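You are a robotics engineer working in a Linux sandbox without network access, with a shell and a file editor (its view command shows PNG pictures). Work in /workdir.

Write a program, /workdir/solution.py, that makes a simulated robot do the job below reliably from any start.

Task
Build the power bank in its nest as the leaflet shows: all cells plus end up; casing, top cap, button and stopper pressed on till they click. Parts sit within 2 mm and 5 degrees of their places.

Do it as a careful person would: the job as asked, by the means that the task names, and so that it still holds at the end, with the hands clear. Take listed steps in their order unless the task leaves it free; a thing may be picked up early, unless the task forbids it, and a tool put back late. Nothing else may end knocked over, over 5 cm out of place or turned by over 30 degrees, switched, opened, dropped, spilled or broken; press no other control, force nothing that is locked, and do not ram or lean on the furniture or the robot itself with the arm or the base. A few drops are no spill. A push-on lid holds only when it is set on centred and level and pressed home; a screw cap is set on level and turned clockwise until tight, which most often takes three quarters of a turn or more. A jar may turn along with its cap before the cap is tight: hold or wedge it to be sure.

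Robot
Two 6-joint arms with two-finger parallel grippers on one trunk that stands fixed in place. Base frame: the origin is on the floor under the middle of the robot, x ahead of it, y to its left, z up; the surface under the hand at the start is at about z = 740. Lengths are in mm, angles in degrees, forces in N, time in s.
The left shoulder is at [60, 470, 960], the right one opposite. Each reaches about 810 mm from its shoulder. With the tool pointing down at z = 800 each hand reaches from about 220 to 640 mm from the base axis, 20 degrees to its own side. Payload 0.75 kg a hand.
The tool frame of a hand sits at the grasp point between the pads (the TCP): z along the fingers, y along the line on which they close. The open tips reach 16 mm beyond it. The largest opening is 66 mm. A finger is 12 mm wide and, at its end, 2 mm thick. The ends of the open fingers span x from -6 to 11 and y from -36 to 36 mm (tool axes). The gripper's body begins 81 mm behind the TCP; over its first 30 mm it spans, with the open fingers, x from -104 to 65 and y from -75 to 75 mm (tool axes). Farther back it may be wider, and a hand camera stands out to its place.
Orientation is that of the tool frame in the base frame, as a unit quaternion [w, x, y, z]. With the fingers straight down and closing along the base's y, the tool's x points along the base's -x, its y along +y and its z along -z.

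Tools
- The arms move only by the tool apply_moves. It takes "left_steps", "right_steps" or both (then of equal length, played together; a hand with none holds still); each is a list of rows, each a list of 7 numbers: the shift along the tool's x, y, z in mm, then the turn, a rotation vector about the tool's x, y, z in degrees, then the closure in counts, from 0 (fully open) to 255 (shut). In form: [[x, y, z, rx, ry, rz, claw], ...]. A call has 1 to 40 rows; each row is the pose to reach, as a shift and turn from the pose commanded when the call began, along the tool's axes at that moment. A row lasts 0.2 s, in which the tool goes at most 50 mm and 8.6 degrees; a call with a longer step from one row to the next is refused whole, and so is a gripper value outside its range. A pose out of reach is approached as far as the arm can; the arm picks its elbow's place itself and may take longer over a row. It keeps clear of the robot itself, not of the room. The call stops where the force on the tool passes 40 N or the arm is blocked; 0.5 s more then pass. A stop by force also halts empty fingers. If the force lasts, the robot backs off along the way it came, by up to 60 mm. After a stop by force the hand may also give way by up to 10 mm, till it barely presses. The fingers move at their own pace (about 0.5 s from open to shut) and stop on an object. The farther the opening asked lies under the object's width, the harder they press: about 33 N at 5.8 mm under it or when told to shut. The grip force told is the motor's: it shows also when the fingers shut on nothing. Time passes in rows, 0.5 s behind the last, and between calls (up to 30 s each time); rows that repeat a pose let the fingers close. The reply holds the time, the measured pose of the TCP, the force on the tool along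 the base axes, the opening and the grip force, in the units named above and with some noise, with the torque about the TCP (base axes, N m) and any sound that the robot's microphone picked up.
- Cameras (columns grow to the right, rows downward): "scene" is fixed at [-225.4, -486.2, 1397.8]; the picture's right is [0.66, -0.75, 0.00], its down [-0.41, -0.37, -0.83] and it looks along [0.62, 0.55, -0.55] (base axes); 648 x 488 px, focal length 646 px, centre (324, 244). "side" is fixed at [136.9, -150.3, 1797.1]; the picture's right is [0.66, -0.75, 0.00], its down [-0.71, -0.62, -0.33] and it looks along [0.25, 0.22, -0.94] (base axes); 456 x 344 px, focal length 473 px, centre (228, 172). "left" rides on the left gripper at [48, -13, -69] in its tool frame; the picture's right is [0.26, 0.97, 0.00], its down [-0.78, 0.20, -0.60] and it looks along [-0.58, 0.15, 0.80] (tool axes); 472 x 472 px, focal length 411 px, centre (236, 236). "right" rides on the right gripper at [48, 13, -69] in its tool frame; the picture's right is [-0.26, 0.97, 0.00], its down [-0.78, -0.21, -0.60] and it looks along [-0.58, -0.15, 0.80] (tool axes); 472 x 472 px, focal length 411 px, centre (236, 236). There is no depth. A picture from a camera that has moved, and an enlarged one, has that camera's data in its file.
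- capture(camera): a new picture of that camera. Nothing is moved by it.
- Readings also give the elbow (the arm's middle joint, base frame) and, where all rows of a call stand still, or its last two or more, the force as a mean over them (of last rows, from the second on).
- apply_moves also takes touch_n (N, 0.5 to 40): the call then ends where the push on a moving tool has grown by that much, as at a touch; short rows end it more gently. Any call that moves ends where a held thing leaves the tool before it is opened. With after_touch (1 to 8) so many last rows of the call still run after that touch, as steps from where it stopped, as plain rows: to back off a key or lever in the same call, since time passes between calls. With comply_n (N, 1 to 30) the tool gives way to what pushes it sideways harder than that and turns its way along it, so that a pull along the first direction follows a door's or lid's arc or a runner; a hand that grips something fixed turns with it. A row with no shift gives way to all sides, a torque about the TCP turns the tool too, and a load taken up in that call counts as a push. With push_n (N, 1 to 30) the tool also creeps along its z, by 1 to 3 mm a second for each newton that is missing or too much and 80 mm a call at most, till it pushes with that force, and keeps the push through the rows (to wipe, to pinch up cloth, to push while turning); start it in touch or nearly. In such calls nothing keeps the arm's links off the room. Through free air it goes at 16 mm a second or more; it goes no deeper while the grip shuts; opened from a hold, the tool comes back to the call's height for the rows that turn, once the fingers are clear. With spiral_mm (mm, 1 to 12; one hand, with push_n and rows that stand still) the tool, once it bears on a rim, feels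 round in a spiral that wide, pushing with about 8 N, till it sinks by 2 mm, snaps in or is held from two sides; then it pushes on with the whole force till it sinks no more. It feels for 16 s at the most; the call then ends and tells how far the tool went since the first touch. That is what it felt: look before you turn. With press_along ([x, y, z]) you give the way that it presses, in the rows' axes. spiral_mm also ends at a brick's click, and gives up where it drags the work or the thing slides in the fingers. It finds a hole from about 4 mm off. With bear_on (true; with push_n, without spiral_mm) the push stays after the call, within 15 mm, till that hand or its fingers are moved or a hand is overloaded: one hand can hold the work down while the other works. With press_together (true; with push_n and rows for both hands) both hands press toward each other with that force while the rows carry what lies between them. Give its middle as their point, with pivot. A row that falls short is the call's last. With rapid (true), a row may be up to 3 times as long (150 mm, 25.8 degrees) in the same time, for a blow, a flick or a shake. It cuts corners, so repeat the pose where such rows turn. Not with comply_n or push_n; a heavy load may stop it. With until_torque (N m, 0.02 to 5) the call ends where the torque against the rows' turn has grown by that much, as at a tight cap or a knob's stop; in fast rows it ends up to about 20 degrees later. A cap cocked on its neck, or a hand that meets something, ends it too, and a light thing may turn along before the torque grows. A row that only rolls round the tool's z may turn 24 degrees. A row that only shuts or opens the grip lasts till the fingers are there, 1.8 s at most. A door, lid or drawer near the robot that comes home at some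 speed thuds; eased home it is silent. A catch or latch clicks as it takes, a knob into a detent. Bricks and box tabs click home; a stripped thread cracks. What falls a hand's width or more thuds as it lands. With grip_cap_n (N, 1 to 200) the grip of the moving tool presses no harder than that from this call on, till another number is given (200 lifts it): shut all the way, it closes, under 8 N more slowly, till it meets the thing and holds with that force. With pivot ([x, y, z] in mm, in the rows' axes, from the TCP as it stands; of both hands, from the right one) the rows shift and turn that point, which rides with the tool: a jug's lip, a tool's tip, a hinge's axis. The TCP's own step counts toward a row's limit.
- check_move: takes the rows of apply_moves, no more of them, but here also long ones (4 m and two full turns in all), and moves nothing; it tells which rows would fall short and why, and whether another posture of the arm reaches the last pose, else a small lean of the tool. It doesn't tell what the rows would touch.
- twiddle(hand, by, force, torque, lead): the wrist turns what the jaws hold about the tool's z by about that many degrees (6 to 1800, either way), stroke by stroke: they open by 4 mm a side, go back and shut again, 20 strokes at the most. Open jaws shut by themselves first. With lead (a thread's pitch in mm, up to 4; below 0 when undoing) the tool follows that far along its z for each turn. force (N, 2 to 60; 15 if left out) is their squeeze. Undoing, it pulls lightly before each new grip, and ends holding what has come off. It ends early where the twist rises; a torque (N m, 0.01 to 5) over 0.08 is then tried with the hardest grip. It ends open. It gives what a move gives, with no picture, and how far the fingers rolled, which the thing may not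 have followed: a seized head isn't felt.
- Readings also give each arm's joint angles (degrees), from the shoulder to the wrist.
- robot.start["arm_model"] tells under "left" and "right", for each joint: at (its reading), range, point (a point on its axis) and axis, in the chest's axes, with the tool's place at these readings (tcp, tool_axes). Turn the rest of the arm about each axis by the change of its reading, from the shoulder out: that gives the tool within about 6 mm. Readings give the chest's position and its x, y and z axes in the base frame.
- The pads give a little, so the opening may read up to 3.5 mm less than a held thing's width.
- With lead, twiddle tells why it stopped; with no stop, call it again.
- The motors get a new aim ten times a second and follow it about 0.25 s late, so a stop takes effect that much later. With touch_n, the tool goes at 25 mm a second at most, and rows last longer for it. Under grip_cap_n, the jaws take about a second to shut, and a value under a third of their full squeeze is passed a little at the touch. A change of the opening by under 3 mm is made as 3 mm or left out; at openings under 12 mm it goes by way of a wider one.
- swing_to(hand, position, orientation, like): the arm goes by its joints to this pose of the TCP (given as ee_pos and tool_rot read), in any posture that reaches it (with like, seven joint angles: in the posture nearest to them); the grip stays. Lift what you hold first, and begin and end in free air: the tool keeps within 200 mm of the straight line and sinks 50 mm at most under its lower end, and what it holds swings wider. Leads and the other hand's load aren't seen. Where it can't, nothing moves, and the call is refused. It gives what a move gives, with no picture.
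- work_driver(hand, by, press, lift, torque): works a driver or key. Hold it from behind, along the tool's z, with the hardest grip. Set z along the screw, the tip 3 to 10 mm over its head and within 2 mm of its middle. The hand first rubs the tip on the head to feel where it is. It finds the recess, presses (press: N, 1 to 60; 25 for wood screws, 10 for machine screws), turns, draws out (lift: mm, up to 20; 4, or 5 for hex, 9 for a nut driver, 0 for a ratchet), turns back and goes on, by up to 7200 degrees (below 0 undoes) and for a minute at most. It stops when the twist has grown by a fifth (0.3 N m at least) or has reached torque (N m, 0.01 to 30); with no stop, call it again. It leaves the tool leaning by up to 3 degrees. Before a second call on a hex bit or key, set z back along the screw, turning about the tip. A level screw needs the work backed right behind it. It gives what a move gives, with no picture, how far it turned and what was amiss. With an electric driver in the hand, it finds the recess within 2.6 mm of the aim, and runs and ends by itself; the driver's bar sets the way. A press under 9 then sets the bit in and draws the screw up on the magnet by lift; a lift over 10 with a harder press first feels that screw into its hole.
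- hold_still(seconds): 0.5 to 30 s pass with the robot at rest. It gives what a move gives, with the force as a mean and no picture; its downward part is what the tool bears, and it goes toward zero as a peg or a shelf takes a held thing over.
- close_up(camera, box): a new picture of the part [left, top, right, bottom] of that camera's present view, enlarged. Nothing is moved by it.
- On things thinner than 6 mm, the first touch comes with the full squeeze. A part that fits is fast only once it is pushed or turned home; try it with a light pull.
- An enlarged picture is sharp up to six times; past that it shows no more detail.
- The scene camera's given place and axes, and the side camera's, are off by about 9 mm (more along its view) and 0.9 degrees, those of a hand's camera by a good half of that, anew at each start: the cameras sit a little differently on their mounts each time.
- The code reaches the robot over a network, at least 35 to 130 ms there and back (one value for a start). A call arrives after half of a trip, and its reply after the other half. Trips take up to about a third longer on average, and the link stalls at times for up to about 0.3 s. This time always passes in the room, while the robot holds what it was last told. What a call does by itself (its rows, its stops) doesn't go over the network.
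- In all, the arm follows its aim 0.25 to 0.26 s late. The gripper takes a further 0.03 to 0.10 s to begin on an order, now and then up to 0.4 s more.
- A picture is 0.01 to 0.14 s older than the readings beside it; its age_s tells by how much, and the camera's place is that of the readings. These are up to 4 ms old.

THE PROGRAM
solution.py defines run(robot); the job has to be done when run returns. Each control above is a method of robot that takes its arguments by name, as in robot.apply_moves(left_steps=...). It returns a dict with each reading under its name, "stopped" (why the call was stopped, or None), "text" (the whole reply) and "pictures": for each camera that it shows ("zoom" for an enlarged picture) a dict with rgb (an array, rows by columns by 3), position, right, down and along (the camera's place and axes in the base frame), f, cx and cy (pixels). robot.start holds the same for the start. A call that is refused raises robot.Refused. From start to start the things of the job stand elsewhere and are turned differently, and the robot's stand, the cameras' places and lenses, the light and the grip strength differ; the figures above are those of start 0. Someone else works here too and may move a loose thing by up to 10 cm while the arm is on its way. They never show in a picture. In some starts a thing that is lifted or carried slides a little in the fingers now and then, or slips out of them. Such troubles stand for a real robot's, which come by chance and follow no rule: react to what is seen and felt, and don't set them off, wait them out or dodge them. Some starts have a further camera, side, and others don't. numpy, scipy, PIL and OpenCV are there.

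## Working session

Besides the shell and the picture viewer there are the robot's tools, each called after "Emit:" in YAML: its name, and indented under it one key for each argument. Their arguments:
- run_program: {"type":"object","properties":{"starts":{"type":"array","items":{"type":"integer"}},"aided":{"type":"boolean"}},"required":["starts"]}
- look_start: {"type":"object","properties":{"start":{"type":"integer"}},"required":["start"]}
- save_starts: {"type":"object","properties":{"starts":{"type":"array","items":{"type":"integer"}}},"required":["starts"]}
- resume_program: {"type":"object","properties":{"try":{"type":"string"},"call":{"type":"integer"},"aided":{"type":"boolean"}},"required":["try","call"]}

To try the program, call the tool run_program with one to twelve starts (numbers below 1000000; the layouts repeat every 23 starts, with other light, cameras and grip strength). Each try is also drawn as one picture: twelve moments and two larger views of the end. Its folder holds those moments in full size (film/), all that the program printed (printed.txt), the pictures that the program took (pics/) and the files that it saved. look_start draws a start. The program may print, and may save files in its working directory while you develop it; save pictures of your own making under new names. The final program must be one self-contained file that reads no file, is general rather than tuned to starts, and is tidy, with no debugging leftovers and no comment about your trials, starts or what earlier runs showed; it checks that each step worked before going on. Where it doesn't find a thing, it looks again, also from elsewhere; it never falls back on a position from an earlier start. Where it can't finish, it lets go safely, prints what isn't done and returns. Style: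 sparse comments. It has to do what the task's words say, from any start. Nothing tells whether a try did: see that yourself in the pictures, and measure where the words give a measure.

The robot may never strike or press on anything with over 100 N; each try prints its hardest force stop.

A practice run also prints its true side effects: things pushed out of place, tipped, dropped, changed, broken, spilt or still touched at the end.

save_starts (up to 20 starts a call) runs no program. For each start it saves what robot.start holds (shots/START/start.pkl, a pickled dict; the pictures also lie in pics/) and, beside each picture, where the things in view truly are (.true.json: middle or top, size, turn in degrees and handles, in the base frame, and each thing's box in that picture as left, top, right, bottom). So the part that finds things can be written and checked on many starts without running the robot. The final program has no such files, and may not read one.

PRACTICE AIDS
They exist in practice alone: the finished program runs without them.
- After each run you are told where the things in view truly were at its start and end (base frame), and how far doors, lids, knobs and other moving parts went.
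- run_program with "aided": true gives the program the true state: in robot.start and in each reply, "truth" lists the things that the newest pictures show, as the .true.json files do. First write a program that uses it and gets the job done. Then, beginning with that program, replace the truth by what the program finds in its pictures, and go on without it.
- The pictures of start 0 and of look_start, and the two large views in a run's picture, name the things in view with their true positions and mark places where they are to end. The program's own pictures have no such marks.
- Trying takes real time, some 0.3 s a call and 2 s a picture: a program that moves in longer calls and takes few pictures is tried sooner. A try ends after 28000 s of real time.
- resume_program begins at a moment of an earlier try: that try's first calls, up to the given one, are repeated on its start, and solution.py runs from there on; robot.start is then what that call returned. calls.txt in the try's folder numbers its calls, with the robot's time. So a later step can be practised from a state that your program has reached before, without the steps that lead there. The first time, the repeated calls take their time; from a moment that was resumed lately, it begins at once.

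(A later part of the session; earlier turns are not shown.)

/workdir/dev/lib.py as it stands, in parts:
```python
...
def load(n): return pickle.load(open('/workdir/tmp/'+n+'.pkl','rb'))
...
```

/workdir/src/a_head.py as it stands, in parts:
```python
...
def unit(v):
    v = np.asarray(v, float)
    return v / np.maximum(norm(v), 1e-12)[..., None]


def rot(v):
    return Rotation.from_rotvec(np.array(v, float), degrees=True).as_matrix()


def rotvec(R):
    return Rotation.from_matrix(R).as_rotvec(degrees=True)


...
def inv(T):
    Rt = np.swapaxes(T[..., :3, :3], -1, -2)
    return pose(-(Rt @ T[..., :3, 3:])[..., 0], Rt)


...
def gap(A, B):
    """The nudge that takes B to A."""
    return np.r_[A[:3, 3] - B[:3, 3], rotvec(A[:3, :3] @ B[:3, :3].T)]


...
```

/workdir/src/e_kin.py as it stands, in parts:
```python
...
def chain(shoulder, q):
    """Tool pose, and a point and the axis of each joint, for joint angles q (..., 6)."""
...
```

```bash
cd /workdir && export OMP_NUM_THREADS=1 OPENBLAS_NUM_THREADS=1; cat > dev/t13.py <<'E'
exec(open('/workdir/dev/lib.py').read())
L=pickle.load(open('/workdir/runs/014_start3/log.pkl','rb'))
SH={'left':np.array([60,470,960.]),'right':np.array([60,-470,960.])}
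np.set_printoptions(precision=3,suppress=True,linewidth=220)
for h in SH:
    print(h)
    for e in L:
        if e['tag'][0]!='j': continue
        C=chain(SH[h],e['A'][h][-1])[0]
        dq=e['q2'][h]-e['q'][h]
        M=chain(SH[h],e['q2'][h])[0]
        big=np.abs(dq[2:]).max()>.12
        print(e['tag'],'*' if big else ' ','dq',np.round(dq,2),'rv',Rotation.from_matrix(C[:3,:3]).as_rotvec(),'quat',Rotation.from_matrix(C[:3,:3]).as_quat(),'drot',np.round(gap(M,chain(SH[h],e['q'][h])[0]),2))
E
timeout 60 python3 dev/t13.py; cat runs/014_start3/calls.txt | head -20
```

```text
left
j5   dq [-0.   -0.05  0.05  0.   -0.06 -0.  ] rv [ 2.074  2.134 -0.046] quat [ 0.694  0.715 -0.015  0.083] drot [ 0.   -0.    0.2  -0.04 -0.05  0.  ]
j5   dq [ 0.   -0.02 -0.   -0.    0.01 -0.  ] rv [ 2.075  2.133 -0.046] quat [ 0.695  0.714 -0.015  0.083] drot [ 0.   -0.    0.19 -0.01 -0.01  0.  ]
j5   dq [-0.03 -0.02 -0.01  0.01  0.01 -0.01] rv [ 2.077  2.131 -0.045] quat [ 0.695  0.714 -0.015  0.083] drot [-0.12 -0.22  0.28 -0.01 -0.03 -0.02]
j5   dq [-0.01 -0.01 -0.01 -0.    0.   -0.  ] rv [ 2.078  2.13  -0.045] quat [ 0.696  0.713 -0.015  0.083] drot [-0.   -0.09  0.19 -0.02 -0.01 -0.  ]
j5 * dq [ 0.01 -0.05  0.02 -0.11 -0.03  0.42] rv [ 2.08   2.128 -0.045] quat [ 0.696  0.713 -0.015  0.083] drot [-0.12 -0.21  0.34 -0.08 -0.03 -0.37]
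j5   dq [-0.01  0.01 -0.02  0.04 -0.01 -0.01] rv [ 2.081  2.127 -0.045] quat [ 0.697  0.712 -0.015  0.083] drot [ 0.09 -0.08  0.    0.01 -0.04 -0.01]
j5   dq [ 0.01 -0.01 -0.01  0.    0.    0.  ] rv [ 2.082  2.125 -0.045] quat [ 0.697  0.712 -0.015  0.083] drot [ 0.09  0.    0.19 -0.01 -0.02  0.  ]
j5   dq [ 0.02 -0.03  0.01 -0.05 -0.02 -0.02] rv [ 2.084  2.124 -0.045] quat [ 0.698  0.711 -0.015  0.083] drot [ 0.03 -0.03  0.21 -0.06  0.01  0.05]
j5   dq [ 0.01 -0.03  0.    0.    0.02  0.  ] rv [ 2.085  2.122 -0.044] quat [ 0.698  0.711 -0.015  0.083] drot [ 0.01  0.09  0.28 -0.01 -0.01  0.  ]
j5   dq [ 0.01 -0.01 -0.01  0.    0.    0.  ] rv [ 2.087  2.121 -0.044] quat [ 0.699  0.71  -0.015  0.083] drot [ 0.09  0.    0.19 -0.01 -0.02  0.  ]
j5   dq [-0.01 -0.02 -0.01  0.03 -0.   -0.01] rv [ 2.085  2.123 -0.045] quat [ 0.698  0.711 -0.015  0.083] drot [ 0.05 -0.03  0.26  0.   -0.05 -0.01]
j5   dq [-0.03 -0.02 -0.02 -0.01  0.01 -0.01] rv [ 2.082  2.125 -0.045] quat [ 0.697  0.712 -0.015  0.083] drot [-0.1  -0.28  0.28 -0.03 -0.02 -0.02]
j5   dq [ 0.01 -0.01 -0.01  0.    0.    0.  ] rv [ 2.08   2.128 -0.045] quat [ 0.697  0.712 -0.015  0.083] drot [ 0.09  0.    0.19 -0.01 -0.02  0.  ]
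j5   dq [ 0.   -0.02 -0.01 -0.    0.01 -0.  ] rv [ 2.078  2.13  -0.045] quat [ 0.696  0.713 -0.015  0.083] drot [ 0.   -0.    0.19 -0.01 -0.01  0.  ]
j5   dq [ 0.   -0.01 -0.   -0.    0.   -0.  ] rv [ 2.076  2.132 -0.046] quat [ 0.695  0.714 -0.015  0.083] drot [ 0.   -0.    0.09 -0.   -0.01  0.  ]
j5 * dq [ 0.   -0.01 -0.02  0.12  0.04 -0.39] rv [ 2.074  2.134 -0.046] quat [ 0.694  0.715 -0.015  0.083] drot [ 0.25  0.34  0.15  0.07 -0.02  0.35]
j4   dq [-0.01 -0.02 -0.01  0.02  0.01 -0.07] rv [ 2.075  2.135 -0.046] quat [ 0.694  0.715 -0.015  0.082] drot [-0.01 -0.01  0.19 -0.   -0.01  0.05]
j4   dq [-0.01 -0.01 -0.01 -0.    0.   -0.  ] rv [ 2.076  2.136 -0.046] quat [ 0.695  0.715 -0.015  0.081] drot [-0.   -0.09  0.19 -0.02 -0.01 -0.  ]
j4   dq [-0.01 -0.01  0.01 -0.    0.01 -0.  ] rv [ 2.077  2.137 -0.046] quat [ 0.695  0.715 -0.016  0.081] drot [-0.09 -0.01 -0.    0.    0.01 -0.  ]
j4   dq [ 0.   -0.01 -0.   -0.    0.   -0.  ] rv [ 2.078  2.138 -0.047] quat [ 0.695  0.715 -0.016  0.08 ] drot [ 0.   -0.    0.09 -0.   -0.01  0.  ]
j4   dq [-0.01 -0.02  0.01 -0.    0.01 -0.  ] rv [ 2.079  2.139 -0.047] quat [ 0.695  0.715 -0.016  0.079] drot [-0.09 -0.01  0.09 -0.    0.   -0.  ]
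j4   dq [ 0.01 -0.02  0.03  0.   -0.01  0.  ] rv [ 2.08   2.14  -0.047] quat [ 0.695  0.715 -0.016  0.079] drot [-0.02  0.11  0.04  0.   -0.01  0.  ]
j4 * dq [ 0.01 -0.04  0.08 -0.26 -0.04  0.1 ] rv [ 2.081  2.141 -0.047] quat [ 0.695  0.715 -0.016  0.078] drot [-0.68 -0.42 -0.09 -0.18  0.16 -0.01]
j4   dq [ 0.   -0.01  0.02  0.    0.01  0.  ] rv [ 2.082  2.142 -0.047] quat [ 0.695  0.715 -0.016  0.077] drot [-0.08  0.08 -0.    0.01  0.01 -0.  ]
j4 * dq [ 0.03 -0.02 -0.02  0.24  0.52  0.01] rv [ 2.083  2.143 -0.047] quat [ 0.695  0.715 -0.016  0.076] drot [-0.63  1.9  -0.03  0.49  0.22 -0.07]
j4   dq [ 0.   -0.02 -0.01 -0.    0.01 -0.  ] rv [ 2.084  2.144 -0.048] quat [ 0.695  0.715 -0.016  0.076] drot [ 0.   -0.    0.19 -0.01 -0.01  0.  ]
j4   dq [ 0.   -0.01 -0.   -0.    0.   -0.  ] rv [ 2.082  2.142 -0.047] quat [ 0.695  0.715 -0.016  0.077] drot [ 0.   -0.    0.09 -0.   -0.01  0.  ]
j4   dq [ 0.   -0.01 -0.   -0.    0.   -0.  ] rv [ 2.081  2.141 -0.047] quat [ 0.695  0.715 -0.016  0.078] drot [ 0.   -0.    0.09 -0.   -0.01  0.  ]
j4   dq [-0.03 -0.03  0.    0.03 -0.05 -0.01] rv [ 2.079  2.139 -0.047] quat [ 0.695  0.715 -0.016  0.079] drot [-0.   -0.26  0.25 -0.03 -0.07 -0.02]
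j4 * dq [-0.   -0.01  0.04 -0.02 -0.44 -0.03] rv [ 2.078  2.138 -0.047] quat [ 0.695  0.715 -0.016  0.08 ] drot [ 0.93 -0.91  0.08 -0.28 -0.29  0.05]
j4   dq [0. 0. 0. 0. 0. 0.] rv [ 2.076  2.137 -0.046] quat [ 0.695  0.715 -0.015  0.081] drot [0. 0. 0. 0. 0. 0.]
j4   dq [ 0.   -0.02 -0.01 -0.    0.01 -0.  ] rv [ 2.075  2.135 -0.046] quat [ 0.694  0.715 -0.015  0.082] drot [ 0.   -0.    0.19 -0.01 -0.01  0.  ]
j3   dq [ 0.01 -0.01 -0.01 -0.04 -0.02  0.01] rv [ 2.075  2.135 -0.044] quat [ 0.695  0.715 -0.015  0.082] drot [ 0.1  -0.12  0.21 -0.06 -0.02  0.02]
j3   dq [-0.02 -0.04  0.01  0.03 -0.01 -0.01] rv [ 2.076  2.134 -0.042] quat [ 0.695  0.714 -0.014  0.082] drot [-0.05 -0.02  0.3  -0.   -0.05 -0.02]
j3   dq [-0.   -0.01 -0.    0.06  0.   -0.01] rv [ 2.076  2.134 -0.04 ] quat [ 0.695  0.714 -0.013  0.082] drot [ 0.1   0.1   0.09  0.04 -0.04 -0.01]
j3   dq [-0.01 -0.01 -0.    0.02  0.01  0.06] rv [ 2.077  2.133 -0.038] quat [ 0.695  0.714 -0.013  0.082] drot [-0.01 -0.02  0.09  0.02 -0.03 -0.07]
j3   dq [ 0.01 -0.02  0.01  0.   -0.02  0.  ] rv [ 2.078  2.133 -0.036] quat [ 0.695  0.714 -0.012  0.082] drot [ 0.06  0.03  0.13 -0.02 -0.02  0.  ]
j3   dq [ 0.   -0.02 -0.01 -0.    0.01 -0.  ] rv [ 2.078  2.133 -0.034] quat [ 0.696  0.714 -0.011  0.082] drot [ 0.   -0.    0.19 -0.01 -0.01  0.  ]
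j3   dq [ 0.01 -0.   -0.06  0.   -0.01  0.  ] rv [ 2.079  2.132 -0.032] quat [ 0.696  0.714 -0.011  0.082] drot [ 0.34 -0.16  0.38 -0.05 -0.06  0.01]
j3   dq [-0.01 -0.02 -0.    0.04  0.01 -0.01] rv [ 2.079  2.132 -0.03 ] quat [ 0.696  0.713 -0.01   0.082] drot [ 0.01  0.01  0.19  0.01 -0.03 -0.01]
j3 * dq [ 0.04  0.01 -0.    0.38 -0.3  -0.03] rv [ 2.08   2.131 -0.028] quat [ 0.696  0.713 -0.01   0.082] drot [ 1.78  0.51 -0.    0.09 -0.45 -0.02]
j3   dq [-0.02  0.    0.01  0.05  0.   -0.02] rv [ 2.081  2.131 -0.026] quat [ 0.696  0.713 -0.009  0.082] drot [-0.08  0.01 -0.09  0.05 -0.02 -0.02]
j3   dq [ 0.01 -0.01  0.01  0.    0.01  0.  ] rv [ 2.08   2.132 -0.029] quat [ 0.696  0.713 -0.01   0.082] drot [ 0.01  0.09 -0.    0.01  0.    0.  ]
j3   dq [-0.01 -0.02  0.01  0.01  0.01 -0.07] rv [ 2.079  2.132 -0.032] quat [ 0.696  0.714 -0.011  0.082] drot [-0.09 -0.02  0.09  0.    0.    0.05]
j3 * dq [ 0.01 -0.05  0.05 -0.3  -0.07  0.07] rv [ 2.078  2.133 -0.035] quat [ 0.695  0.714 -0.012  0.082] drot [-0.54 -0.65  0.24 -0.25  0.12  0.02]
j3   dq [-0.01 -0.01  0.01 -0.    0.01 -0.  ] rv [ 2.077  2.133 -0.038] quat [ 0.695  0.714 -0.013  0.082] drot [-0.09 -0.01 -0.    0.    0.01 -0.  ]
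j3   dq [ 0.01 -0.01  0.01  0.    0.01  0.  ] rv [ 2.076  2.134 -0.041] quat [ 0.695  0.714 -0.014  0.082] drot [ 0.01  0.09 -0.    0.01  0.    0.  ]
j3   dq [ 0.   -0.01 -0.   -0.    0.   -0.  ] rv [ 2.075  2.135 -0.044] quat [ 0.695  0.715 -0.015  0.082] drot [ 0.   -0.    0.09 -0.   -0.01  0.  ]
right
j5   dq [ 0.01 -0.01 -0.08  0.01  0.01  0.01] rv [-1.931  1.843  0.284] quat [ 0.701 -0.669 -0.103 -0.226] drot [ 0.23  0.31  0.6   0.05 -0.06  0.  ]
j5   dq [-0.   -0.02 -0.04  0.   -0.    0.  ] rv [-1.93   1.844  0.284] quat [ 0.7   -0.669 -0.103 -0.226] drot [ 0.17  0.08  0.38  0.03 -0.04 -0.01]
j5   dq [-0.01 -0.04  0.02  0.01 -0.02 -0.01] rv [-1.929  1.846  0.285] quat [ 0.7   -0.67  -0.103 -0.226] drot [ 0.09 -0.1   0.34  0.02 -0.04 -0.02]
j5 * dq [-0.   -0.03 -0.24 -0.1   0.18  0.55] rv [-1.928  1.847  0.285] quat [ 0.699 -0.67  -0.103 -0.226] drot [ 0.55  0.11  1.46  0.06  0.12 -0.39]
j5   dq [ 0.   -0.01 -0.01  0.01 -0.03 -0.  ] rv [-1.927  1.849  0.286] quat [ 0.699 -0.671 -0.104 -0.226] drot [ 0.11  0.1   0.21  0.03 -0.04 -0.01]
j5   dq [ 0.01 -0.01 -0.03 -0.    0.   -0.02] rv [-1.925  1.85   0.286] quat [ 0.698 -0.671 -0.104 -0.226] drot [ 0.08  0.1   0.29  0.01 -0.05  0.03]
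j5   dq [ 0.01 -0.03 -0.    0.    0.01  0.01] rv [-1.924  1.852  0.287] quat [ 0.698 -0.672 -0.104 -0.226] drot [-0.09  0.1   0.28  0.01 -0.01  0.01]
j5 * dq [ 0.    0.02 -0.08 -0.03  0.01  0.29] rv [-1.923  1.853  0.287] quat [ 0.697 -0.672 -0.104 -0.226] drot [ 0.3   0.1   0.21  0.04  0.07 -0.24]
j5   dq [ 0.   -0.02  0.    0.03 -0.03  0.02] rv [-1.922  1.854  0.287] quat [ 0.697 -0.673 -0.104 -0.226] drot [ 0.03  0.11  0.21  0.04 -0.01 -0.03]
j5 * dq [ 0.02  0.01  0.01 -0.02 -0.21 -0.01] rv [-1.92   1.856  0.288] quat [ 0.696 -0.673 -0.104 -0.226] drot [ 0.55  0.26  0.04  0.05 -0.18 -0.05]
j5 * dq [-0.03 -0.03  0.15  0.03 -0.03 -0.02] rv [-1.922  1.854  0.287] quat [ 0.697 -0.672 -0.104 -0.226] drot [-0.33 -0.49 -0.6  -0.03  0.08 -0.03]
j5   dq [-0.01 -0.01  0.01 -0.    0.01 -0.  ] rv [-1.924  1.852  0.287] quat [ 0.698 -0.672 -0.104 -0.226] drot [ 0.01 -0.09 -0.   -0.01  0.   -0.  ]
j5   dq [-0.   -0.02  0.02 -0.    0.02 -0.  ] rv [-1.926  1.849  0.286] quat [ 0.699 -0.671 -0.104 -0.226] drot [-0.08 -0.08  0.09 -0.    0.01  0.  ]
j5   dq [ 0.   -0.01  0.02 -0.   -0.06 -0.  ] rv [-1.928  1.847  0.285] quat [ 0.699 -0.67  -0.103 -0.226] drot [ 0.11  0.01 -0.01  0.01 -0.04 -0.02]
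j5 * dq [ 0.01 -0.04  0.05  0.22 -0.05 -0.7 ] rv [-1.93   1.845  0.285] quat [ 0.7   -0.669 -0.103 -0.226] drot [-0.31  0.58  0.4   0.1  -0.25  0.55]
j5   dq [ 0.03 -0.04  0.01  0.01 -0.    0.01] rv [-1.931  1.843  0.284] quat [ 0.701 -0.669 -0.103 -0.226] drot [-0.21  0.27  0.32  0.02 -0.02  0.02]
j4   dq [-0.   -0.01 -0.    0.    0.    0.  ] rv [-1.932  1.844  0.285] quat [ 0.701 -0.669 -0.103 -0.226] drot [ 0.    0.    0.09  0.   -0.01  0.  ]
j4   dq [ 0.   -0.01  0.01  0.    0.01  0.  ] rv [-1.934  1.844  0.286] quat [ 0.701 -0.669 -0.104 -0.225] drot [-0.08  0.01 -0.   -0.    0.01  0.01]
j4   dq [-0.02 -0.01  0.01  0.06  0.01 -0.02] rv [-1.935  1.845  0.287] quat [ 0.701 -0.669 -0.104 -0.225] drot [ 0.01 -0.08  0.09  0.04  0.03 -0.02]
j4 * dq [-0.03 -0.03  0.01 -0.35  0.24  0.05] rv [-1.936  1.845  0.288] quat [ 0.701 -0.669 -0.104 -0.224] drot [-0.29 -1.29 -0.33 -0.36  0.04  0.12]
j4   dq [ 0.   -0.02  0.01  0.04  0.09 -0.04] rv [-1.937  1.846  0.289] quat [ 0.702 -0.669 -0.105 -0.223] drot [-0.37  0.02  0.1   0.01  0.07  0.06]
j4   dq [ 0.   -0.02  0.02 -0.   -0.01  0.  ] rv [-1.938  1.846  0.29 ] quat [ 0.702 -0.669 -0.105 -0.223] drot [-0.03 -0.02  0.13  0.01 -0.01 -0.  ]
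j4 * dq [ 0.02  0.01  0.27  0.06 -0.01  0.11] rv [-1.939  1.847  0.29 ] quat [ 0.702 -0.668 -0.105 -0.222] drot [-1.22 -0.32 -1.69 -0.07  0.31 -0.1 ]
j4   dq [-0.01 -0.01  0.02  0.02  0.01 -0.07] rv [-1.94   1.847  0.291] quat [ 0.702 -0.668 -0.105 -0.222] drot [-0.07 -0.09 -0.01 -0.   -0.01  0.05]
j4 * dq [ 0.01 -0.04 -0.06  0.01  0.48 -0.02] rv [-1.941  1.848  0.292] quat [ 0.702 -0.668 -0.106 -0.221] drot [-1.34 -0.22  0.28 -0.11  0.33  0.2 ]
j4   dq [ 0.    0.   -0.06 -0.    0.03  0.01] rv [-1.942  1.848  0.293] quat [ 0.702 -0.668 -0.106 -0.22 ] drot [ 0.13  0.12  0.29  0.01 -0.02  0.01]
j4   dq [-0.   -0.02 -0.   -0.02  0.02 -0.02] rv [-1.941  1.847  0.292] quat [ 0.702 -0.668 -0.106 -0.221] drot [-0.   -0.08  0.19 -0.01 -0.02  0.03]
j4   dq [ 0.01 -0.02 -0.   -0.   -0.05  0.02] rv [-1.939  1.847  0.29 ] quat [ 0.702 -0.668 -0.105 -0.222] drot [ 0.13  0.09  0.21  0.03 -0.05 -0.03]
j4   dq [-0.02 -0.03 -0.07  0.07 -0.01 -0.01] rv [-1.937  1.846  0.289] quat [ 0.702 -0.669 -0.105 -0.223] drot [ 0.38  0.2   0.83  0.11 -0.07 -0.03]
j4 * dq [ 0.   -0.01 -0.06  0.03 -0.15 -0.17] rv [-1.936  1.845  0.288] quat [ 0.701 -0.669 -0.104 -0.224] drot [ 0.67  0.36  0.6   0.09 -0.25  0.09]
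j4   dq [ 0.   -0.01 -0.02  0.   -0.    0.  ] rv [-1.934  1.844  0.286] quat [ 0.701 -0.669 -0.104 -0.225] drot [ 0.08  0.09  0.19  0.02 -0.02 -0.  ]
j4 * dq [-0.   -0.01 -0.   -0.   -0.29 -0.02] rv [-1.932  1.844  0.285] quat [ 0.701 -0.669 -0.103 -0.226] drot [ 0.99  0.23  0.38  0.1  -0.27 -0.1 ]
j3   dq [ 0.   -0.   -0.02 -0.02 -0.    0.07] rv [-1.931  1.844  0.286] quat [ 0.701 -0.669 -0.104 -0.226] drot [ 0.08  0.    0.1   0.    0.   -0.05]
j3   dq [-0.01 -0.02  0.01  0.03 -0.02  0.02] rv [-1.93   1.844  0.288] quat [ 0.7   -0.669 -0.104 -0.226] drot [ 0.04  0.02  0.21  0.04 -0.01 -0.04]
j3   dq [-0.   -0.   -0.01  0.   -0.    0.  ] rv [-1.929  1.844  0.29 ] quat [ 0.7   -0.669 -0.105 -0.226] drot [ 0.09 -0.01  0.1   0.01 -0.01 -0.01]
j3   dq [0. 0. 0. 0. 0. 0.] rv [-1.928  1.844  0.291] quat [ 0.7   -0.669 -0.106 -0.227] drot [0. 0. 0. 0. 0. 0.]
j3   dq [ 0.   -0.03  0.05  0.01 -0.02 -0.  ] rv [-1.927  1.845  0.293] quat [ 0.699 -0.669 -0.106 -0.227] drot [-0.13 -0.02  0.09  0.01 -0.01 -0.  ]
j3   dq [ 0.01  0.01 -0.02  0.   -0.04  0.  ] rv [-1.926  1.845  0.294] quat [ 0.699 -0.67  -0.107 -0.227] drot [ 0.13  0.15  0.04  0.02 -0.03 -0.01]
j3 * dq [-0.01 -0.02  0.01  0.46  0.02 -0.02] rv [-1.925  1.845  0.296] quat [ 0.699 -0.67  -0.107 -0.227] drot [-0.49  1.02  0.59  0.38  0.21 -0.12]
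j3   dq [-0.01 -0.01  0.01  0.02 -0.    0.05] rv [-1.924  1.845  0.297] quat [ 0.699 -0.67  -0.108 -0.228] drot [ 0.02 -0.01  0.09  0.03  0.03 -0.06]
j3   dq [-0.   -0.01 -0.    0.    0.    0.  ] rv [-1.923  1.845  0.299] quat [ 0.698 -0.67  -0.109 -0.228] drot [ 0.    0.    0.09  0.   -0.01  0.  ]
j3   dq [ 0.01 -0.01  0.   -0.02 -0.02  0.03] rv [-1.922  1.846  0.3  ] quat [ 0.698 -0.67  -0.109 -0.228] drot [ 0.02  0.04  0.12  0.   -0.02 -0.02]
j3   dq [-0.   -0.01 -0.    0.    0.    0.  ] rv [-1.924  1.845  0.298] quat [ 0.698 -0.67  -0.108 -0.228] drot [ 0.    0.    0.09  0.   -0.01  0.  ]
j3   dq [-0.01 -0.02 -0.01 -0.    0.01  0.  ] rv [-1.925  1.845  0.296] quat [ 0.699 -0.67  -0.107 -0.227] drot [ 0.1  -0.09  0.28  0.01 -0.02 -0.01]
j3   dq [-0.01 -0.01  0.01 -0.    0.01 -0.  ] rv [-1.927  1.845  0.293] quat [ 0.699 -0.669 -0.106 -0.227] drot [ 0.01 -0.09 -0.   -0.01  0.   -0.  ]
j3 * dq [-0.01  0.02 -0.01 -0.29 -0.01  0.02] rv [-1.928  1.844  0.291] quat [ 0.7   -0.669 -0.106 -0.227] drot [ 0.38 -0.72 -0.4  -0.24 -0.13  0.06]
j3   dq [-0.   -0.02  0.   -0.   -0.01  0.  ] rv [-1.93   1.844  0.289] quat [ 0.7   -0.669 -0.105 -0.226] drot [ 0.06 -0.03  0.23  0.01 -0.03 -0.01]
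j3   dq [-0.   -0.01 -0.    0.    0.    0.  ] rv [-1.931  1.844  0.286] quat [ 0.701 -0.669 -0.104 -0.226] drot [ 0.    0.    0.09  0.   -0.01  0.  ]
1 4.0 s apply_moves
2 5.2 s apply_moves
3 6.8 s apply_moves
4 8.4 s apply_moves
5 10.0 s apply_moves
6 11.5 s apply_moves
7 12.7 s apply_moves
8 14.3 s apply_moves
9 15.8 s apply_moves
10 17.4 s apply_moves
11 19.0 s apply_moves
12 20.4 s apply_moves
13 21.9 s apply_moves
14 23.5 s apply_moves
15 25.1 s apply_moves
16 26.7 s apply_moves
17 28.0 s apply_moves
18 29.6 s apply_moves
19 31.2 s apply_moves
20 32.8 s apply_moves
```

```bash
cd /workdir && export OMP_NUM_THREADS=1 OPENBLAS_NUM_THREADS=1; cat > dev/t14.py <<'E'
exec(open('/workdir/dev/lib.py').read())
import warnings; warnings.simplefilter('ignore')
L=pickle.load(open('/workdir/runs/014_start3/log.pkl','rb'))
SH={'left':np.array([60,470,960.]),'right':np.array([60,-470,960.])}
rnd=lambda x,s:np.round(x/s)*s
def gs(R,a,b):
    u=unit(R[...,a]); v=R[...,b]; v=unit(v-np.sum(u*v,-1,keepdims=True)*u); c=3-a-b; O=np.zeros_like(R); O[...,a]=u; O[...,b]=v
    O[...,c]=np.cross(O[...,(c+1)%3],O[...,(c+2)%3]); return O
Hs={'none':lambda R:R}
for s in (.002,.0025,.004,.005,1/128,.01,1/256): Hs['quat%.4f'%s]=lambda R,s=s:Rotation.from_quat(rnd(Rotation.from_matrix(R).as_quat(),s)).as_matrix()
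for s in (.25,.5,.573,1):
    for o in('xyz','XYZ'): Hs['eul%s%.2f'%(o,s)]=lambda R,s=s,o=o:Rotation.from_euler(o,rnd(Rotation.from_matrix(R).as_euler(o,degrees=True),s),degrees=True).as_matrix()
for s in (.5,.573,1,1.146): Hs['rv%.2f'%s]=lambda R,s=s:rot(rnd(rotvec(R),s))
for s in (.01,):
    def sv(R,s=s):
        M=rnd(R,s); return M@(3*np.eye(3)-np.swapaxes(M,-1,-2)@M)/2
    Hs['svd%.3f'%s]=sv
    for a,b in((2,1),(2,0),(0,1),(1,2),(0,2)): Hs['gs%d%d %.3f'%(a,b,s)]=lambda R,s=s,a=a,b=b:gs(rnd(R,s),a,b)
g=np.arange(-.48,.49,.08); offs=np.array(list(itertools.product(g,g,g)))
for h in SH:
    E=[e for e in L if e['tag'] not in('wig0.00','wig0.15','wig0.40') and e['tag'][:4]!='move' and e['tag']!='big']
    A=np.array([e['A'][h][-1] for e in E]); q=np.array([e['q2'][h] for e in E]); C,p,ax=chain(SH[h],A)
    J=np.concatenate([np.swapaxes(np.cross(ax,C[:,None,:3,3]-p),1,2)*np.pi/180,np.swapaxes(ax,1,2)],1); Ji=np.linalg.inv(J)[:,3:,3:]
    R=(rot(offs)[:,None]@C[None,:,:3,:3]).reshape(-1,3,3); Ct=np.swapaxes(C[:,:3,:3],1,2)
    for n,f in Hs.items():
        D=f(R).reshape(len(offs),-1,3,3)@Ct; d=np.stack([D[...,2,1]-D[...,1,2],D[...,0,2]-D[...,2,0],D[...,1,0]-D[...,0,1]],-1)*90/np.pi
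        e=(A-q)[:,3:]+np.einsum('nij,onj->oni',Ji,d); s=np.sqrt(e.var(1).mean(-1)); k=s.argmin()
        print(h,'%-14s %.3f'%(n,s[k]),offs[k],e[k].std(0),e[k].mean(0),flush=True)
E
timeout 500 python3 dev/t14.py
```

```text
left none           0.138 [ 0.48 -0.16  0.16] [0.13 0.17 0.1 ] [ 0.83  0.07 -0.71]
left quat0.0020     0.134 [ 0.08 -0.4   0.  ] [0.13 0.15 0.12] [ 0.67 -0.56 -0.42]
left quat0.0025     0.146 [-0.48 -0.48  0.24] [0.13 0.18 0.12] [ 0.24 -1.18 -0.36]
left quat0.0040     0.159 [ 0.32 -0.08  0.  ] [0.16 0.18 0.13] [ 0.67  0.12 -0.43]
left quat0.0050     0.171 [-0.24 -0.32  0.4 ] [0.19 0.18 0.14] [ 0.3  -0.73 -0.52]
left quat0.0078     0.233 [0.08 0.4  0.24] [0.22 0.28 0.19] [ 0.21  0.46 -0.43]
left quat0.0100     0.246 [ 0.32  0.   -0.4 ] [0.22 0.28 0.23] [0.76 0.09 0.14]
left quat0.0039     0.162 [ 0.16 -0.32  0.48] [0.16 0.18 0.14] [ 0.75 -0.3  -1.02]
left eulxyz0.25     0.150 [0.4  0.4  0.16] [0.15 0.17 0.13] [ 0.37  0.66 -0.41]
left eulXYZ0.25     0.148 [ 0.32 -0.16  0.24] [0.14 0.18 0.11] [ 0.73 -0.07 -0.71]
left eulxyz0.50     0.198 [ 0.32 -0.48 -0.24] [0.21 0.2  0.18] [ 0.94 -0.42 -0.38]
left eulXYZ0.50     0.193 [ 0.24 -0.48 -0.24] [0.22 0.19 0.16] [ 0.83 -0.46 -0.31]
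left eulxyz0.57     0.199 [-0.24 -0.4   0.4 ] [0.21 0.21 0.18] [ 0.46 -0.85 -0.73]
left eulXYZ0.57     0.199 [-0.32 -0.24 -0.24] [0.25 0.18 0.15] [ 0.15 -0.72  0.1 ]
left eulxyz1.00     0.264 [-0.32  0.32  0.08] [0.24 0.3  0.25] [-0.19  0.05  0.27]
left eulXYZ1.00     0.251 [-0.4  -0.48  0.16] [0.23 0.28 0.25] [ 0.36 -1.   -0.16]
left rv0.50         0.172 [ 0.4  -0.08 -0.24] [0.14 0.21 0.16] [ 0.71  0.08 -0.19]
left rv0.57         0.183 [ 0.4  -0.32 -0.08] [0.15 0.2  0.19] [ 0.9  -0.2  -0.49]
left rv1.00         0.237 [ 0.08 -0.24 -0.24] [0.2  0.22 0.28] [ 0.62 -0.52 -0.21]
left rv1.15         0.258 [0.32 0.4  0.08] [0.19 0.27 0.3 ] [ 0.45  0.39 -0.45]
left svd0.010       0.164 [ 0.16 -0.4   0.4 ] [0.17 0.17 0.15] [ 0.74 -0.47 -0.9 ]
left gs21 0.010     0.202 [ 0.16  0.4  -0.32] [0.23 0.21 0.16] [0.16 0.51 0.13]
left gs20 0.010     0.196 [ 0.24 -0.16 -0.16] [0.23 0.19 0.17] [ 0.63 -0.09 -0.3 ]
left gs01 0.010     0.197 [-0.16 -0.4   0.4 ] [0.24 0.18 0.16] [ 0.52 -0.83 -0.78]
left gs12 0.010     0.198 [-0.4  -0.4   0.16] [0.23 0.19 0.17] [ 0.27 -1.03 -0.4 ]
left gs02 0.010     0.188 [ 0.32 -0.16 -0.16] [0.22 0.18 0.16] [ 0.69 -0.02 -0.34]
right none           0.148 [0.24 0.48 0.4 ] [0.12 0.17 0.15] [ 0.42  0.45 -0.44]
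right quat0.0020     0.160 [-0.16  0.08 -0.16] [0.15 0.19 0.13] [-0.44 -0.12  0.54]
right quat0.0025     0.170 [ 0.24 -0.48  0.  ] [0.13 0.21 0.16] [ 0.04 -1.02 -0.27]
right quat0.0040     0.179 [ 0.48 -0.48 -0.16] [0.15 0.21 0.17] [ 0.34 -1.26 -0.36]
right quat0.0050     0.196 [ 0.32 -0.32  0.24] [0.15 0.26 0.16] [ 0.34 -0.72 -0.67]
right quat0.0078     0.282 [-0.16 -0.48  0.32] [0.26 0.31 0.27] [-0.39 -0.47 -0.31]
right quat0.0100     0.332 [-0.24  0.48  0.4 ] [0.28 0.38 0.33] [-0.02  1.01  0.27]
right quat0.0039     0.178 [-0.24  0.32  0.24] [0.14 0.22 0.17] [-0.31  0.49  0.2 ]
right eulxyz0.25     0.154 [0.4  0.08 0.08] [0.13 0.18 0.14] [ 0.41 -0.35 -0.35]
right eulXYZ0.25     0.162 [ 0.   -0.08  0.4 ] [0.13 0.18 0.17] [-0.06 -0.12 -0.32]
right eulxyz0.50     0.214 [ 0.32 -0.4  -0.16] [0.18 0.27 0.18] [ 0.14 -1.14 -0.18]
right eulXYZ0.50     0.208 [ 0.08 -0.48 -0.24] [0.19 0.23 0.2 ] [-0.25 -1.01  0.16]
right eulxyz0.57     0.238 [ 0.32 -0.16  0.48] [0.19 0.27 0.25] [ 0.44 -0.43 -0.74]
right eulXYZ0.57     0.227 [ 0.16 -0.08 -0.16] [0.19 0.26 0.23] [ 0.   -0.56  0.19]
right eulxyz1.00     0.330 [ 0.16  0.4  -0.24] [0.31 0.36 0.32] [ 0.26 -0.06  0.16]
right eulXYZ1.00     0.300 [ 0.4  -0.24 -0.08] [0.28 0.33 0.29] [ 0.49 -0.72 -0.51]
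right rv0.50         0.188 [0.4  0.16 0.08] [0.16 0.2  0.19] [ 0.49 -0.26 -0.38]
right rv0.57         0.198 [0.32 0.4  0.24] [0.16 0.28 0.13] [ 0.49  0.16 -0.43]
right rv1.00         0.286 [ 0.   -0.32 -0.48] [0.22 0.33 0.29] [-0.46 -0.86  0.67]
right rv1.15         0.299 [-0.4 -0.4  0.4] [0.26 0.28 0.35] [-0.69 -0.11  0.07]
right svd0.010       0.173 [0.08 0.24 0.4 ] [0.15 0.2  0.16] [ 0.18  0.29 -0.36]
right gs21 0.010     0.196 [ 0.32 -0.24 -0.24] [0.15 0.25 0.17] [ 0.25 -0.87 -0.1 ]
right gs20 0.010     0.203 [ 0.24 -0.4   0.08] [0.15 0.25 0.2 ] [ 0.24 -0.87 -0.5 ]
right gs01 0.010     0.198 [-0.48 -0.08  0.24] [0.15 0.24 0.19] [-0.68 -0.08  0.24]
right gs12 0.010     0.204 [ 0.32 -0.32 -0.24] [0.13 0.28 0.16] [ 0.2  -1.06 -0.09]
right gs02 0.010     0.211 [-0.48 -0.24  0.16] [0.16 0.25 0.21] [-0.71 -0.24  0.27]
```

```bash
cd /workdir && export OMP_NUM_THREADS=1 OPENBLAS_NUM_THREADS=1; cat > dev/t15.py <<'E'
exec(open('/workdir/dev/lib.py').read())
SH={'left':np.array([60,470,960.]),'right':np.array([60,-470,960.])}
for run in('013_start3','014_start3'):
  L=pickle.load(open('/workdir/runs/%s/log.pkl'%run,'rb'))
  for e in L:
    if e['tag'][:3] in('cal','mov','wig'):
        print('%-8s %.1f'%(e['tag'],e['dt']),*[gap(chain(SH[h],e['A'][h][-1])[0],chain(SH[h],e['q2'][h])[0]) for h in SH])
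print(e['r'])
E
timeout 60 python3 dev/t15.py
```

```text
cal+1    1.9 [-1.88  3.38 -7.61  1.16  0.63 -0.04] [-3.26 -0.32 -7.66 -0.48  0.99  0.01]
cal-1    2.0 [ 3.38 -4.64 15.49 -1.37 -1.97  0.31] [ 4.45  0.23 20.47  0.96 -2.64  0.1 ]
cal+1    2.0 [-0.8   3.7  -7.09  0.9   0.63  0.14] [-3.06 -0.62 -7.07 -0.5   0.82 -0.22]
cal-1    2.0 [ 2.37 -3.95 14.84 -1.32 -1.9  -0.11] [ 3.93  1.2  20.06  1.   -2.33  0.03]
cal+1    1.9 [-2.3   4.28 -7.6   1.22  0.99 -0.17] [-2.43 -0.24 -6.53 -0.37  0.8  -0.27]
cal-1    2.0 [ 2.74 -4.15 15.49 -1.46 -1.97  0.04] [ 4.4   1.07 19.55  1.19 -2.58  0.02]
cal+1    2.0 [-1.05  4.97 -8.71  1.01  0.67  0.29] [-3.14 -0.69 -6.54 -0.43  0.45 -0.17]
cal-1    1.9 [ 2.64 -3.66 14.89 -1.29 -1.81  0.05] [ 5.27  0.52 19.67  0.8  -2.39  0.17]
move+1   1.2 [-2.01  4.   -7.9   1.08  0.74  0.12] [-3.28  0.26 -7.16 -0.36  0.97 -0.23]
wig0.00  1.6 [-1.73  3.63 -7.41  1.    0.66  0.12] [-2.29  0.16 -6.26 -0.35  0.71 -0.25]
wig0.15  1.6 [-1.41  3.38 -6.92  0.91  0.63  0.15] [-1.86  0.39 -5.77 -0.28  0.59 -0.29]
wig0.40  1.6 [-1.21  3.1  -6.6   0.82  0.53  0.14] [-1.37  0.39 -5.16 -0.23  0.43 -0.33]
wig1.20  1.5 [-0.59  2.67 -5.71  0.71  0.4   0.15] [-1.24  0.31 -4.96 -0.22  0.4  -0.34]
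move-1   1.2 [ 2.47 -4.73 16.47 -1.57 -2.03  0.14] [ 5.22  0.7  19.54  1.18 -2.54  0.07]
wig0.00  1.6 [ 1.75 -3.53 14.77 -1.33 -1.77  0.11] [ 4.02  0.71 18.05  1.07 -2.17  0.13]
wig0.15  1.5 [ 1.38 -3.26 14.18 -1.25 -1.68  0.1 ] [ 3.2   0.43 17.14  0.98 -1.88  0.07]
wig0.40  1.6 [ 1.16 -2.76 13.29 -1.13 -1.56  0.11] [ 3.01  0.44 16.67  0.99 -1.8   0.04]
wig1.20  1.6 [ 1.39 -1.88 12.89 -1.07 -1.49  0.11] [ 2.71  0.44 16.11  0.92 -1.73  0.1 ]
move+1   1.4 [-2.87  6.92 -8.56  1.23  0.63  0.04] [-3.77 -0.72 -4.66 -0.4   0.42 -0.02]
wig0.00  1.5 [-2.74  5.92 -7.94  1.02  0.55  0.06] [-3.5  -0.72 -4.28 -0.37  0.38 -0.04]
wig0.15  1.6 [-1.18  4.54 -6.25  0.78  0.26  0.02] [-2.26 -0.25 -3.16 -0.21  0.18 -0.05]
wig0.40  1.6 [-0.52  3.76 -4.86  0.69  0.14 -0.  ] [-1.54  0.08 -2.37 -0.13  0.08 -0.06]
wig1.20  1.6 [-0.45  3.51 -4.46  0.7   0.1  -0.03] [-0.59 -0.73 -2.09 -0.1   0.01 -0.09]
move-1   1.3 [ 2.88 -4.68 16.17 -1.56 -1.84  0.28] [ 3.99  0.73 19.6   0.82 -2.17 -0.18]
wig0.00  1.6 [ 2.67 -4.29 15.16 -1.46 -1.75  0.29] [ 3.7   1.24 18.9   1.   -1.99 -0.2 ]
wig0.15  1.6 [ 2.63 -3.46 14.36 -1.35 -1.65  0.29] [ 2.48  0.54 16.55  0.88 -1.67 -0.24]
wig0.40  1.6 [ 2.03 -2.84 13.55 -1.2  -1.47  0.24] [ 2.03  0.46 15.61  0.82 -1.6  -0.23]
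wig1.20  1.6 [ 1.87 -2.69 12.68 -1.14 -1.4   0.24] [ 1.88  0.63 14.92  0.84 -1.59 -0.21]
move+1   1.1 [-1.18  4.21 -8.89  1.28  0.9  -0.21] [-3.84 -1.11 -7.29 -0.38  1.12  0.07]
wig0.00  1.6 [-0.57  3.16 -7.9   1.    0.7  -0.16] [-2.06 -0.84 -5.42 -0.33  0.69  0.06]
wig0.15  1.6 [ 0.11  2.39 -6.29  0.79  0.42 -0.18] [-1.67 -0.84 -5.05 -0.28  0.6   0.03]
wig0.40  1.5 [ 0.6   2.28 -5.14  0.67  0.26 -0.17] [-1.12 -0.59 -4.78 -0.22  0.46 -0.02]
wig1.20  1.6 [ 0.72  2.07 -4.97  0.61  0.2  -0.18] [-0.99 -0.48 -4.49 -0.21  0.39 -0.01]
move-1   1.3 [ 2.61 -5.01 16.76 -1.44 -2.12  0.13] [ 4.67  0.71 20.02  0.74 -2.64  0.06]
wig0.00  1.6 [ 2.14 -4.21 15.93 -1.32 -1.92 -0.02] [ 3.78  1.64 19.68  1.07 -2.3  -0.06]
wig0.15  1.5 [ 2.51 -3.19 15.15 -1.26 -1.84  0.03] [ 2.36  1.02 17.31  0.94 -1.95 -0.07]
wig0.40  1.6 [ 2.3  -2.83 14.22 -1.17 -1.73  0.04] [ 2.26  0.85 16.58  0.91 -1.85 -0.08]
wig1.20  1.6 [ 1.34 -1.61 12.35 -0.97 -1.46  0.07] [ 2.23  0.91 15.99  0.91 -1.88 -0.05]
move+1   1.3 [-2.11  4.9  -8.9   1.49  0.96  0.  ] [-4.82  0.25 -6.53 -0.68  1.12 -0.21]
wig0.00  1.5 [-1.74  3.48 -7.56  1.21  0.76 -0.04] [-3.31  0.39 -4.65 -0.5   0.64 -0.25]
wig0.15  1.6 [-1.31  3.07 -7.18  1.12  0.66 -0.04] [-2.4  -0.2  -4.37 -0.47  0.5  -0.28]
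wig0.40  1.6 [-1.09  2.86 -6.42  1.08  0.56 -0.06] [-2.15 -0.22 -4.04 -0.44  0.45 -0.3 ]
wig1.20  1.5 [-0.74  2.6  -5.48  0.98  0.44 -0.06] [-1.92 -0.24 -3.74 -0.38  0.39 -0.24]
move-1   1.2 [ 2.51 -5.45 16.17 -1.66 -2.11  0.01] [ 5.8   1.78 21.33  0.93 -2.86  0.05]
wig0.00  1.6 [ 1.63 -3.39 13.97 -1.36 -1.78  0.1 ] [ 4.22  1.92 19.7   0.93 -2.23 -0.16]
wig0.15  1.5 [ 1.29 -2.03 13.24 -1.13 -1.53  0.09] [ 2.82  1.42 17.34  0.85 -1.87 -0.19]
wig0.40  1.6 [ 1.33 -1.32 12.57 -1.03 -1.44  0.12] [ 2.68  1.23 16.8   0.81 -1.8  -0.18]
wig1.20  1.6 [ 1.13 -1.21 12.08 -0.98 -1.37  0.15] [ 2.14  1.   15.51  0.76 -1.69 -0.16]
{'stopped': None, 'time': 101.4, 'left_ee_pos': [435.6, 136.9, 925.0], 'left_tool_rot': [0.077, 0.695, 0.714, -0.015], 'left_contact_force': [2.7, -2.7, -0.1], 'left_ft_torque': [0.03, -0.04, -0.01], 'left_grip_width': 0.0, 'left_gripper_force': 25.6, 'left_joint angles': [40.7, 25.6, 0.0, 80.4, 2.4, 65.4, -48.7], 'left_elbow': [198.9, 350.1, 1205.1], 'right_ee_pos': [513.2, -138.8, 926.7], 'right_tool_rot': [-0.218, 0.7, -0.671, -0.11], 'right_contact_force': [3.6, 2.1, -0.2], 'right_ft_torque': [0.05, -0.01, -0.01], 'right_grip_width': 0.0, 'right_gripper_force': 25.9, 'right_joint angles': [29.5, 30.0, 0.0, 76.9, 23.6, 54.2, -73.7], 'right_elbow': [236.1, -370.9, 1190.0], "left joints allow a turn about the tool's z of": [120.0, -220.0], "right joints allow a turn about the tool's z of": [250.0, -100.0], 'chest position': [-0.2, 0.0, 959.8], 'chest axes': [[1.0, 0.0, 0.0], [0.0, 1.0, 0.0], [0.0, 0.0, 1.0]]}
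```

```bash
cd /workdir && export OMP_NUM_THREADS=1 OPENBLAS_NUM_THREADS=1; timeout 60 python3 - <<'E'
import json,glob,collections
S=collections.defaultdict(list)
for f in sorted(glob.glob('shots/*/pics/*.true.json')):
    d=json.load(open(f)); 
    for t in (d if isinstance(d,list) else d.get('things',[])):
        S[t['name']].append((f.split('/')[1],t))
for n,v in S.items(): print(n,len(v),v[0])
print(open(f).read()[:600])
E
timeout 60 python3 dev/lay2.py | head -7; ls shots/5 shots/5/pics; cat dev/lay2.py; grep -il leaflet runs/*/*.txt | head
```

```text
bottom cap 92 ('0', {'name': 'bottom cap', 'centre': [312.0, 188.0, 745.0], 'size': [110.0, 29.0, 11.0], 'yaw': 135.0, 'tilt': 0, 'foot_top_z': [740.0, 751.0], 'box': [272, 0, 426, 72]})
green contact plate 92 ('0', {'name': 'green contact plate', 'centre': [348.0, 373.0, 754.0], 'size': [104.0, 22.0, 3.0], 'yaw': -95.0, 'tilt': 0, 'foot_top_z': [753.0, 756.0]})
black cell holder 92 ('0', {'name': 'black cell holder', 'centre': [489.0, 134.0, 746.0], 'size': [104.0, 22.0, 12.0], 'yaw': -93.0, 'tilt': 0, 'foot_top_z': [740.0, 752.0], 'box': [157, 171, 269, 229]})
round cell 460 ('0', {'name': 'round cell', 'centre': [357.0, 90.0, 772.0], 'size': [18.0, 18.0, 65.0], 'yaw': -38.0, 'tilt': 0, 'foot_top_z': [740.0, 805.0], 'box': [178, 26, 214, 77]})
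orange cell holder 92 ('0', {'name': 'orange cell holder', 'centre': [299.0, 420.0, 754.0], 'size': [104.0, 22.0, 15.0], 'yaw': -107.0, 'tilt': 0, 'foot_top_z': [746.0, 761.0]})
red contact plate 92 ('0', {'name': 'red contact plate', 'centre': [458.0, -145.0, 754.0], 'size': [100.0, 19.0, 2.0], 'yaw': -90.0, 'tilt': 0, 'foot_top_z': [753.0, 755.0]})
control board 92 ('0', {'name': 'control board', 'centre': [402.0, -145.0, 758.0], 'size': [100.0, 19.0, 11.0], 'yaw': -90.0, 'tilt': 0, 'foot_top_z': [753.0, 764.0]})
outer casing 92 ('0', {'name': 'outer casing', 'centre': [576.0, 405.0, 759.0], 'size': [110.0, 29.0, 82.0], 'yaw': 47.0, 'tilt': 93, 'foot_top_z': [740.0, 778.0], 'box': [370, 287, 472, 356]})
top cap 92 ('0', {'name': 'top cap', 'centre': [478.0, -329.0, 745.0], 'size': [110.0, 29.0, 10.0], 'yaw': 23.0, 'tilt': 0, 'foot_top_z': [740.0, 750.0]})
power button 84 ('0', {'name': 'power button', 'centre': [342.0, -45.0, 752.0], 'size': [13.0, 13.0, 12.0], 'yaw': 80.0, 'tilt': 0, 'foot_top_z': [746.0, 758.0]})
dust stopper 92 ('0', {'name': 'dust stopper', 'centre': [390.0, -272.0, 746.0], 'size': [17.0, 10.0, 12.0], 'yaw': -174.0, 'tilt': 0, 'foot_top_z': [740.0, 752.0]})
cell mat 60 ('0', {'name': 'cell mat', 'centre': [400.0, -145.0, 750.0], 'size': [205.0, 290.0, 20.0], 'yaw': -90.0, 'tilt': 0, 'foot_top_z': [740.0, 760.0], 'box': [0, 0, 22, 116]})
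narrow parts mat 40 ('1', {'name': 'narrow parts mat', 'centre': [440.0, 366.0, 746.0], 'size': [150.0, 290.0, 13.0], 'yaw': -109.0, 'tilt': 0, 'foot_top_z': [740.0, 753.0], 'box': [276, 32, 472, 296]})
{"time_s": 0.0, "things": [{"name": "bottom cap", "centre": [304.0, 333.0, 751.0], "size": [110.0, 29.0, 11.0], "yaw": -102.0, "tilt": 5, "foot_top_z": [740.0, 761.0], "box": [144, 87, 162, 117]}, {"name": "green contact plate", "centre": [365.0, 245.0, 754.0], "size": [104.0, 22.0, 3.0], "yaw": -92.0, "tilt": 0, "foot_top_z": [753.0, 756.0], "box": [172, 99, 193, 125]}, {"name": "black cell holder", "centre": [416.0, 33.0, 746.0], "size": [104.0, 22.0, 12.0], "yaw": -81.0, "tilt": 0, "foot_top_z": [740.0, 752.0], "box": [218, 141, 246, 169]}, {"name": "round cell", "centre": [356.0, -24.0, 77
7 blk 323,76,746 y23; bot 307,217,745 y97; MAT 400,-95,750 y-90; brd 402,-95,758 y-90; stp 514,35,746 y-82; grn 339,365,754 y-90; org 377,244,751 y-78 T3; cas 526,163,754 y-90 T90; btn 336,19,746 y112; red 458,-95,754 y-90; c 311,-136,778 y111; c 460,252,772 y151; c 522,-95,778 y-90; c 570,-63,770 y175 T41; c 605,-125,772 y23; top 517,-277,745 y34
8 blk 412,97,749 y-78 T3; bot 485,199,751 y95; MAT 456,-227,750 y-87; brd 458,-227,758 y-87; stp 582,-43,746 y73 T180; grn 386,221,754 y-90; NMAT 447,221,746 y-90; org 397,-35,748 y-141; cas 634,295,758 y-14 T89; red 514,-224,754 y-87; c 332,-330,778 y157; c 552,-123,778 y-74; c 557,-81,749 y-90 T90; c 578,-220,778 y-87; c 732,-272,772 y114; top 384,-282,751 y91
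9 blk 416,33,746 y-81; bot 304,333,751 y-102 T5; brd 452,-245,758 y-90; stp 441,-407,746 y-111; grn 365,245,754 y-92; NMAT 426,243,746 y-92; org 590,302,752 y-179 T5; cas 580,12,754 y-97 T90; btn 634,-268,746 y-70; red 508,-245,754 y-90; c 356,-24,772 y-93; c 360,-108,772 y84; c 366,-395,772 y105; c 572,-245,778 y-90; c 696,-271,772 y-42; top 380,-283,751 y-105
10 blk 556,291,752 y-78; bot 366,459,749 y-20 T8; brd 452,-145,758 y-90; stp 554,101,746 y-130; grn 383,364,754 y-95; NMAT 443,359,746 y-95; org 354,200,748 y122; cas 492,181,758 y-7 T85; btn 410,83,746 y-158; red 508,-145,754 y-90; c 334,-143,778 y-147; c 572,-185,778 y-90; c 572,-105,778 y-90; c 585,-20,772 y80; c 620,-137,772 y-72; top 371,29,745 y171
11 blk 317,364,752 y77; bot 495,174,750 y-44 T5; brd 427,-125,758 y-91; stp 284,75,746 y37; grn 366,330,754 y-94; NMAT 427,326,746 y-94; org 500,371,754 y-79; cas 668,400,754 y-7 T90; btn 483,45,756 y-166; red 483,-126,754 y-91; c 328,-54,778 y11; c 464,-226,778 y158; c 547,-127,778 y-91; c 578,88,772 y-162; c 621,-165,772 y15; top 368,-55,751 y87
12 blk 456,200,746 y-179; bot 370,415,750 y114 T5; MAT 500,-145,750 y-90; brd 502,-145,758 y-90; stp 348,-18,746 y158; grn 434,326,754 y-89; org 499,425,751 y165 T20; cas 667,405,759 y162 T91; btn 341,143,746 y-101; red 558,-145,754 y-90; c 363,-163,778 y68; c 364,-217,778 y-135; c 368,-81,778 y-112; c 410,37,772 y-162; c 528,-284,772 y41; top 577,-46,751 y22
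13 blk 496,219,752 y-46; bot 337,148,750 y111 T5; MAT 450,-245,750 y-90; brd 452,-245,758 y-90; stp 404,-344,752 y179; grn 393,234,754 y-90; NMAT 454,234,746 y-90; org 344,-23,748 y161; cas 576,234,787 y-90; red 508,-245,754 y-90; c 422,-156,778 y-12; c 530,-323,778 y89; c 572,-245,778 y-90; c 572,-10,772 y-106; c 650,-275,772 y21; top 596,-414,745 y46
shots/5:
pics
start.pkl

shots/5/pics:
000_left.json
000_left.png
000_left.true.json
000_right.json
000_right.png
000_right.true.json
000_scene.json
000_scene.png
000_scene.true.json
000_side.json
000_side.png
000_side.true.json
import json,glob,pickle,numpy as np
ab={'black cell holder':'blk','bottom cap':'bot','cell mat':'MAT','control board':'brd','dust stopper':'stp','green contact plate':'grn','orange cell holder':'org','outer casing':'cas','power button':'btn','red contact plate':'red','round cell':'c','top cap':'top','narrow parts mat':'NMAT'}
for s in range(7,23):
    T={}
    for f in sorted(glob.glob(f'shots/{s}/pics/*.true.json')):
        for t in json.load(open(f))['things']:
            T[(t['name'],tuple(t['centre']))]=t
    print(s,'; '.join('%s %d,%d,%d y%d%s'%(ab.get(t['name'],t['name']),*t['centre'],t['yaw'],' T%d'%t['tilt'] if t['tilt'] else '') for k,t in sorted(T.items())))
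```

```bash
cd /workdir && export OMP_NUM_THREADS=1; timeout 60 python3 - <<'E'
import cv2,numpy as np
ims=[cv2.resize(cv2.imread('shots/%d/pics/000_scene.png'%s),(486,366)) if cv2.imread('shots/%d/pics/000_scene.png'%s) is not None else None for s in (1,3,5,8,11,13,15,20,22)]
cv2.imwrite('tmp/m1.png',np.vstack([np.hstack(ims[i:i+3]) for i in (0,3,6)]))
E
ls shots/1/pics
```

```text
000_left.json
000_left.png
000_left.true.json
000_right.json
000_right.png
000_right.true.json
000_scene.json
000_scene.png
000_scene.true.json
000_side.json
000_side.png
000_side.true.json
```

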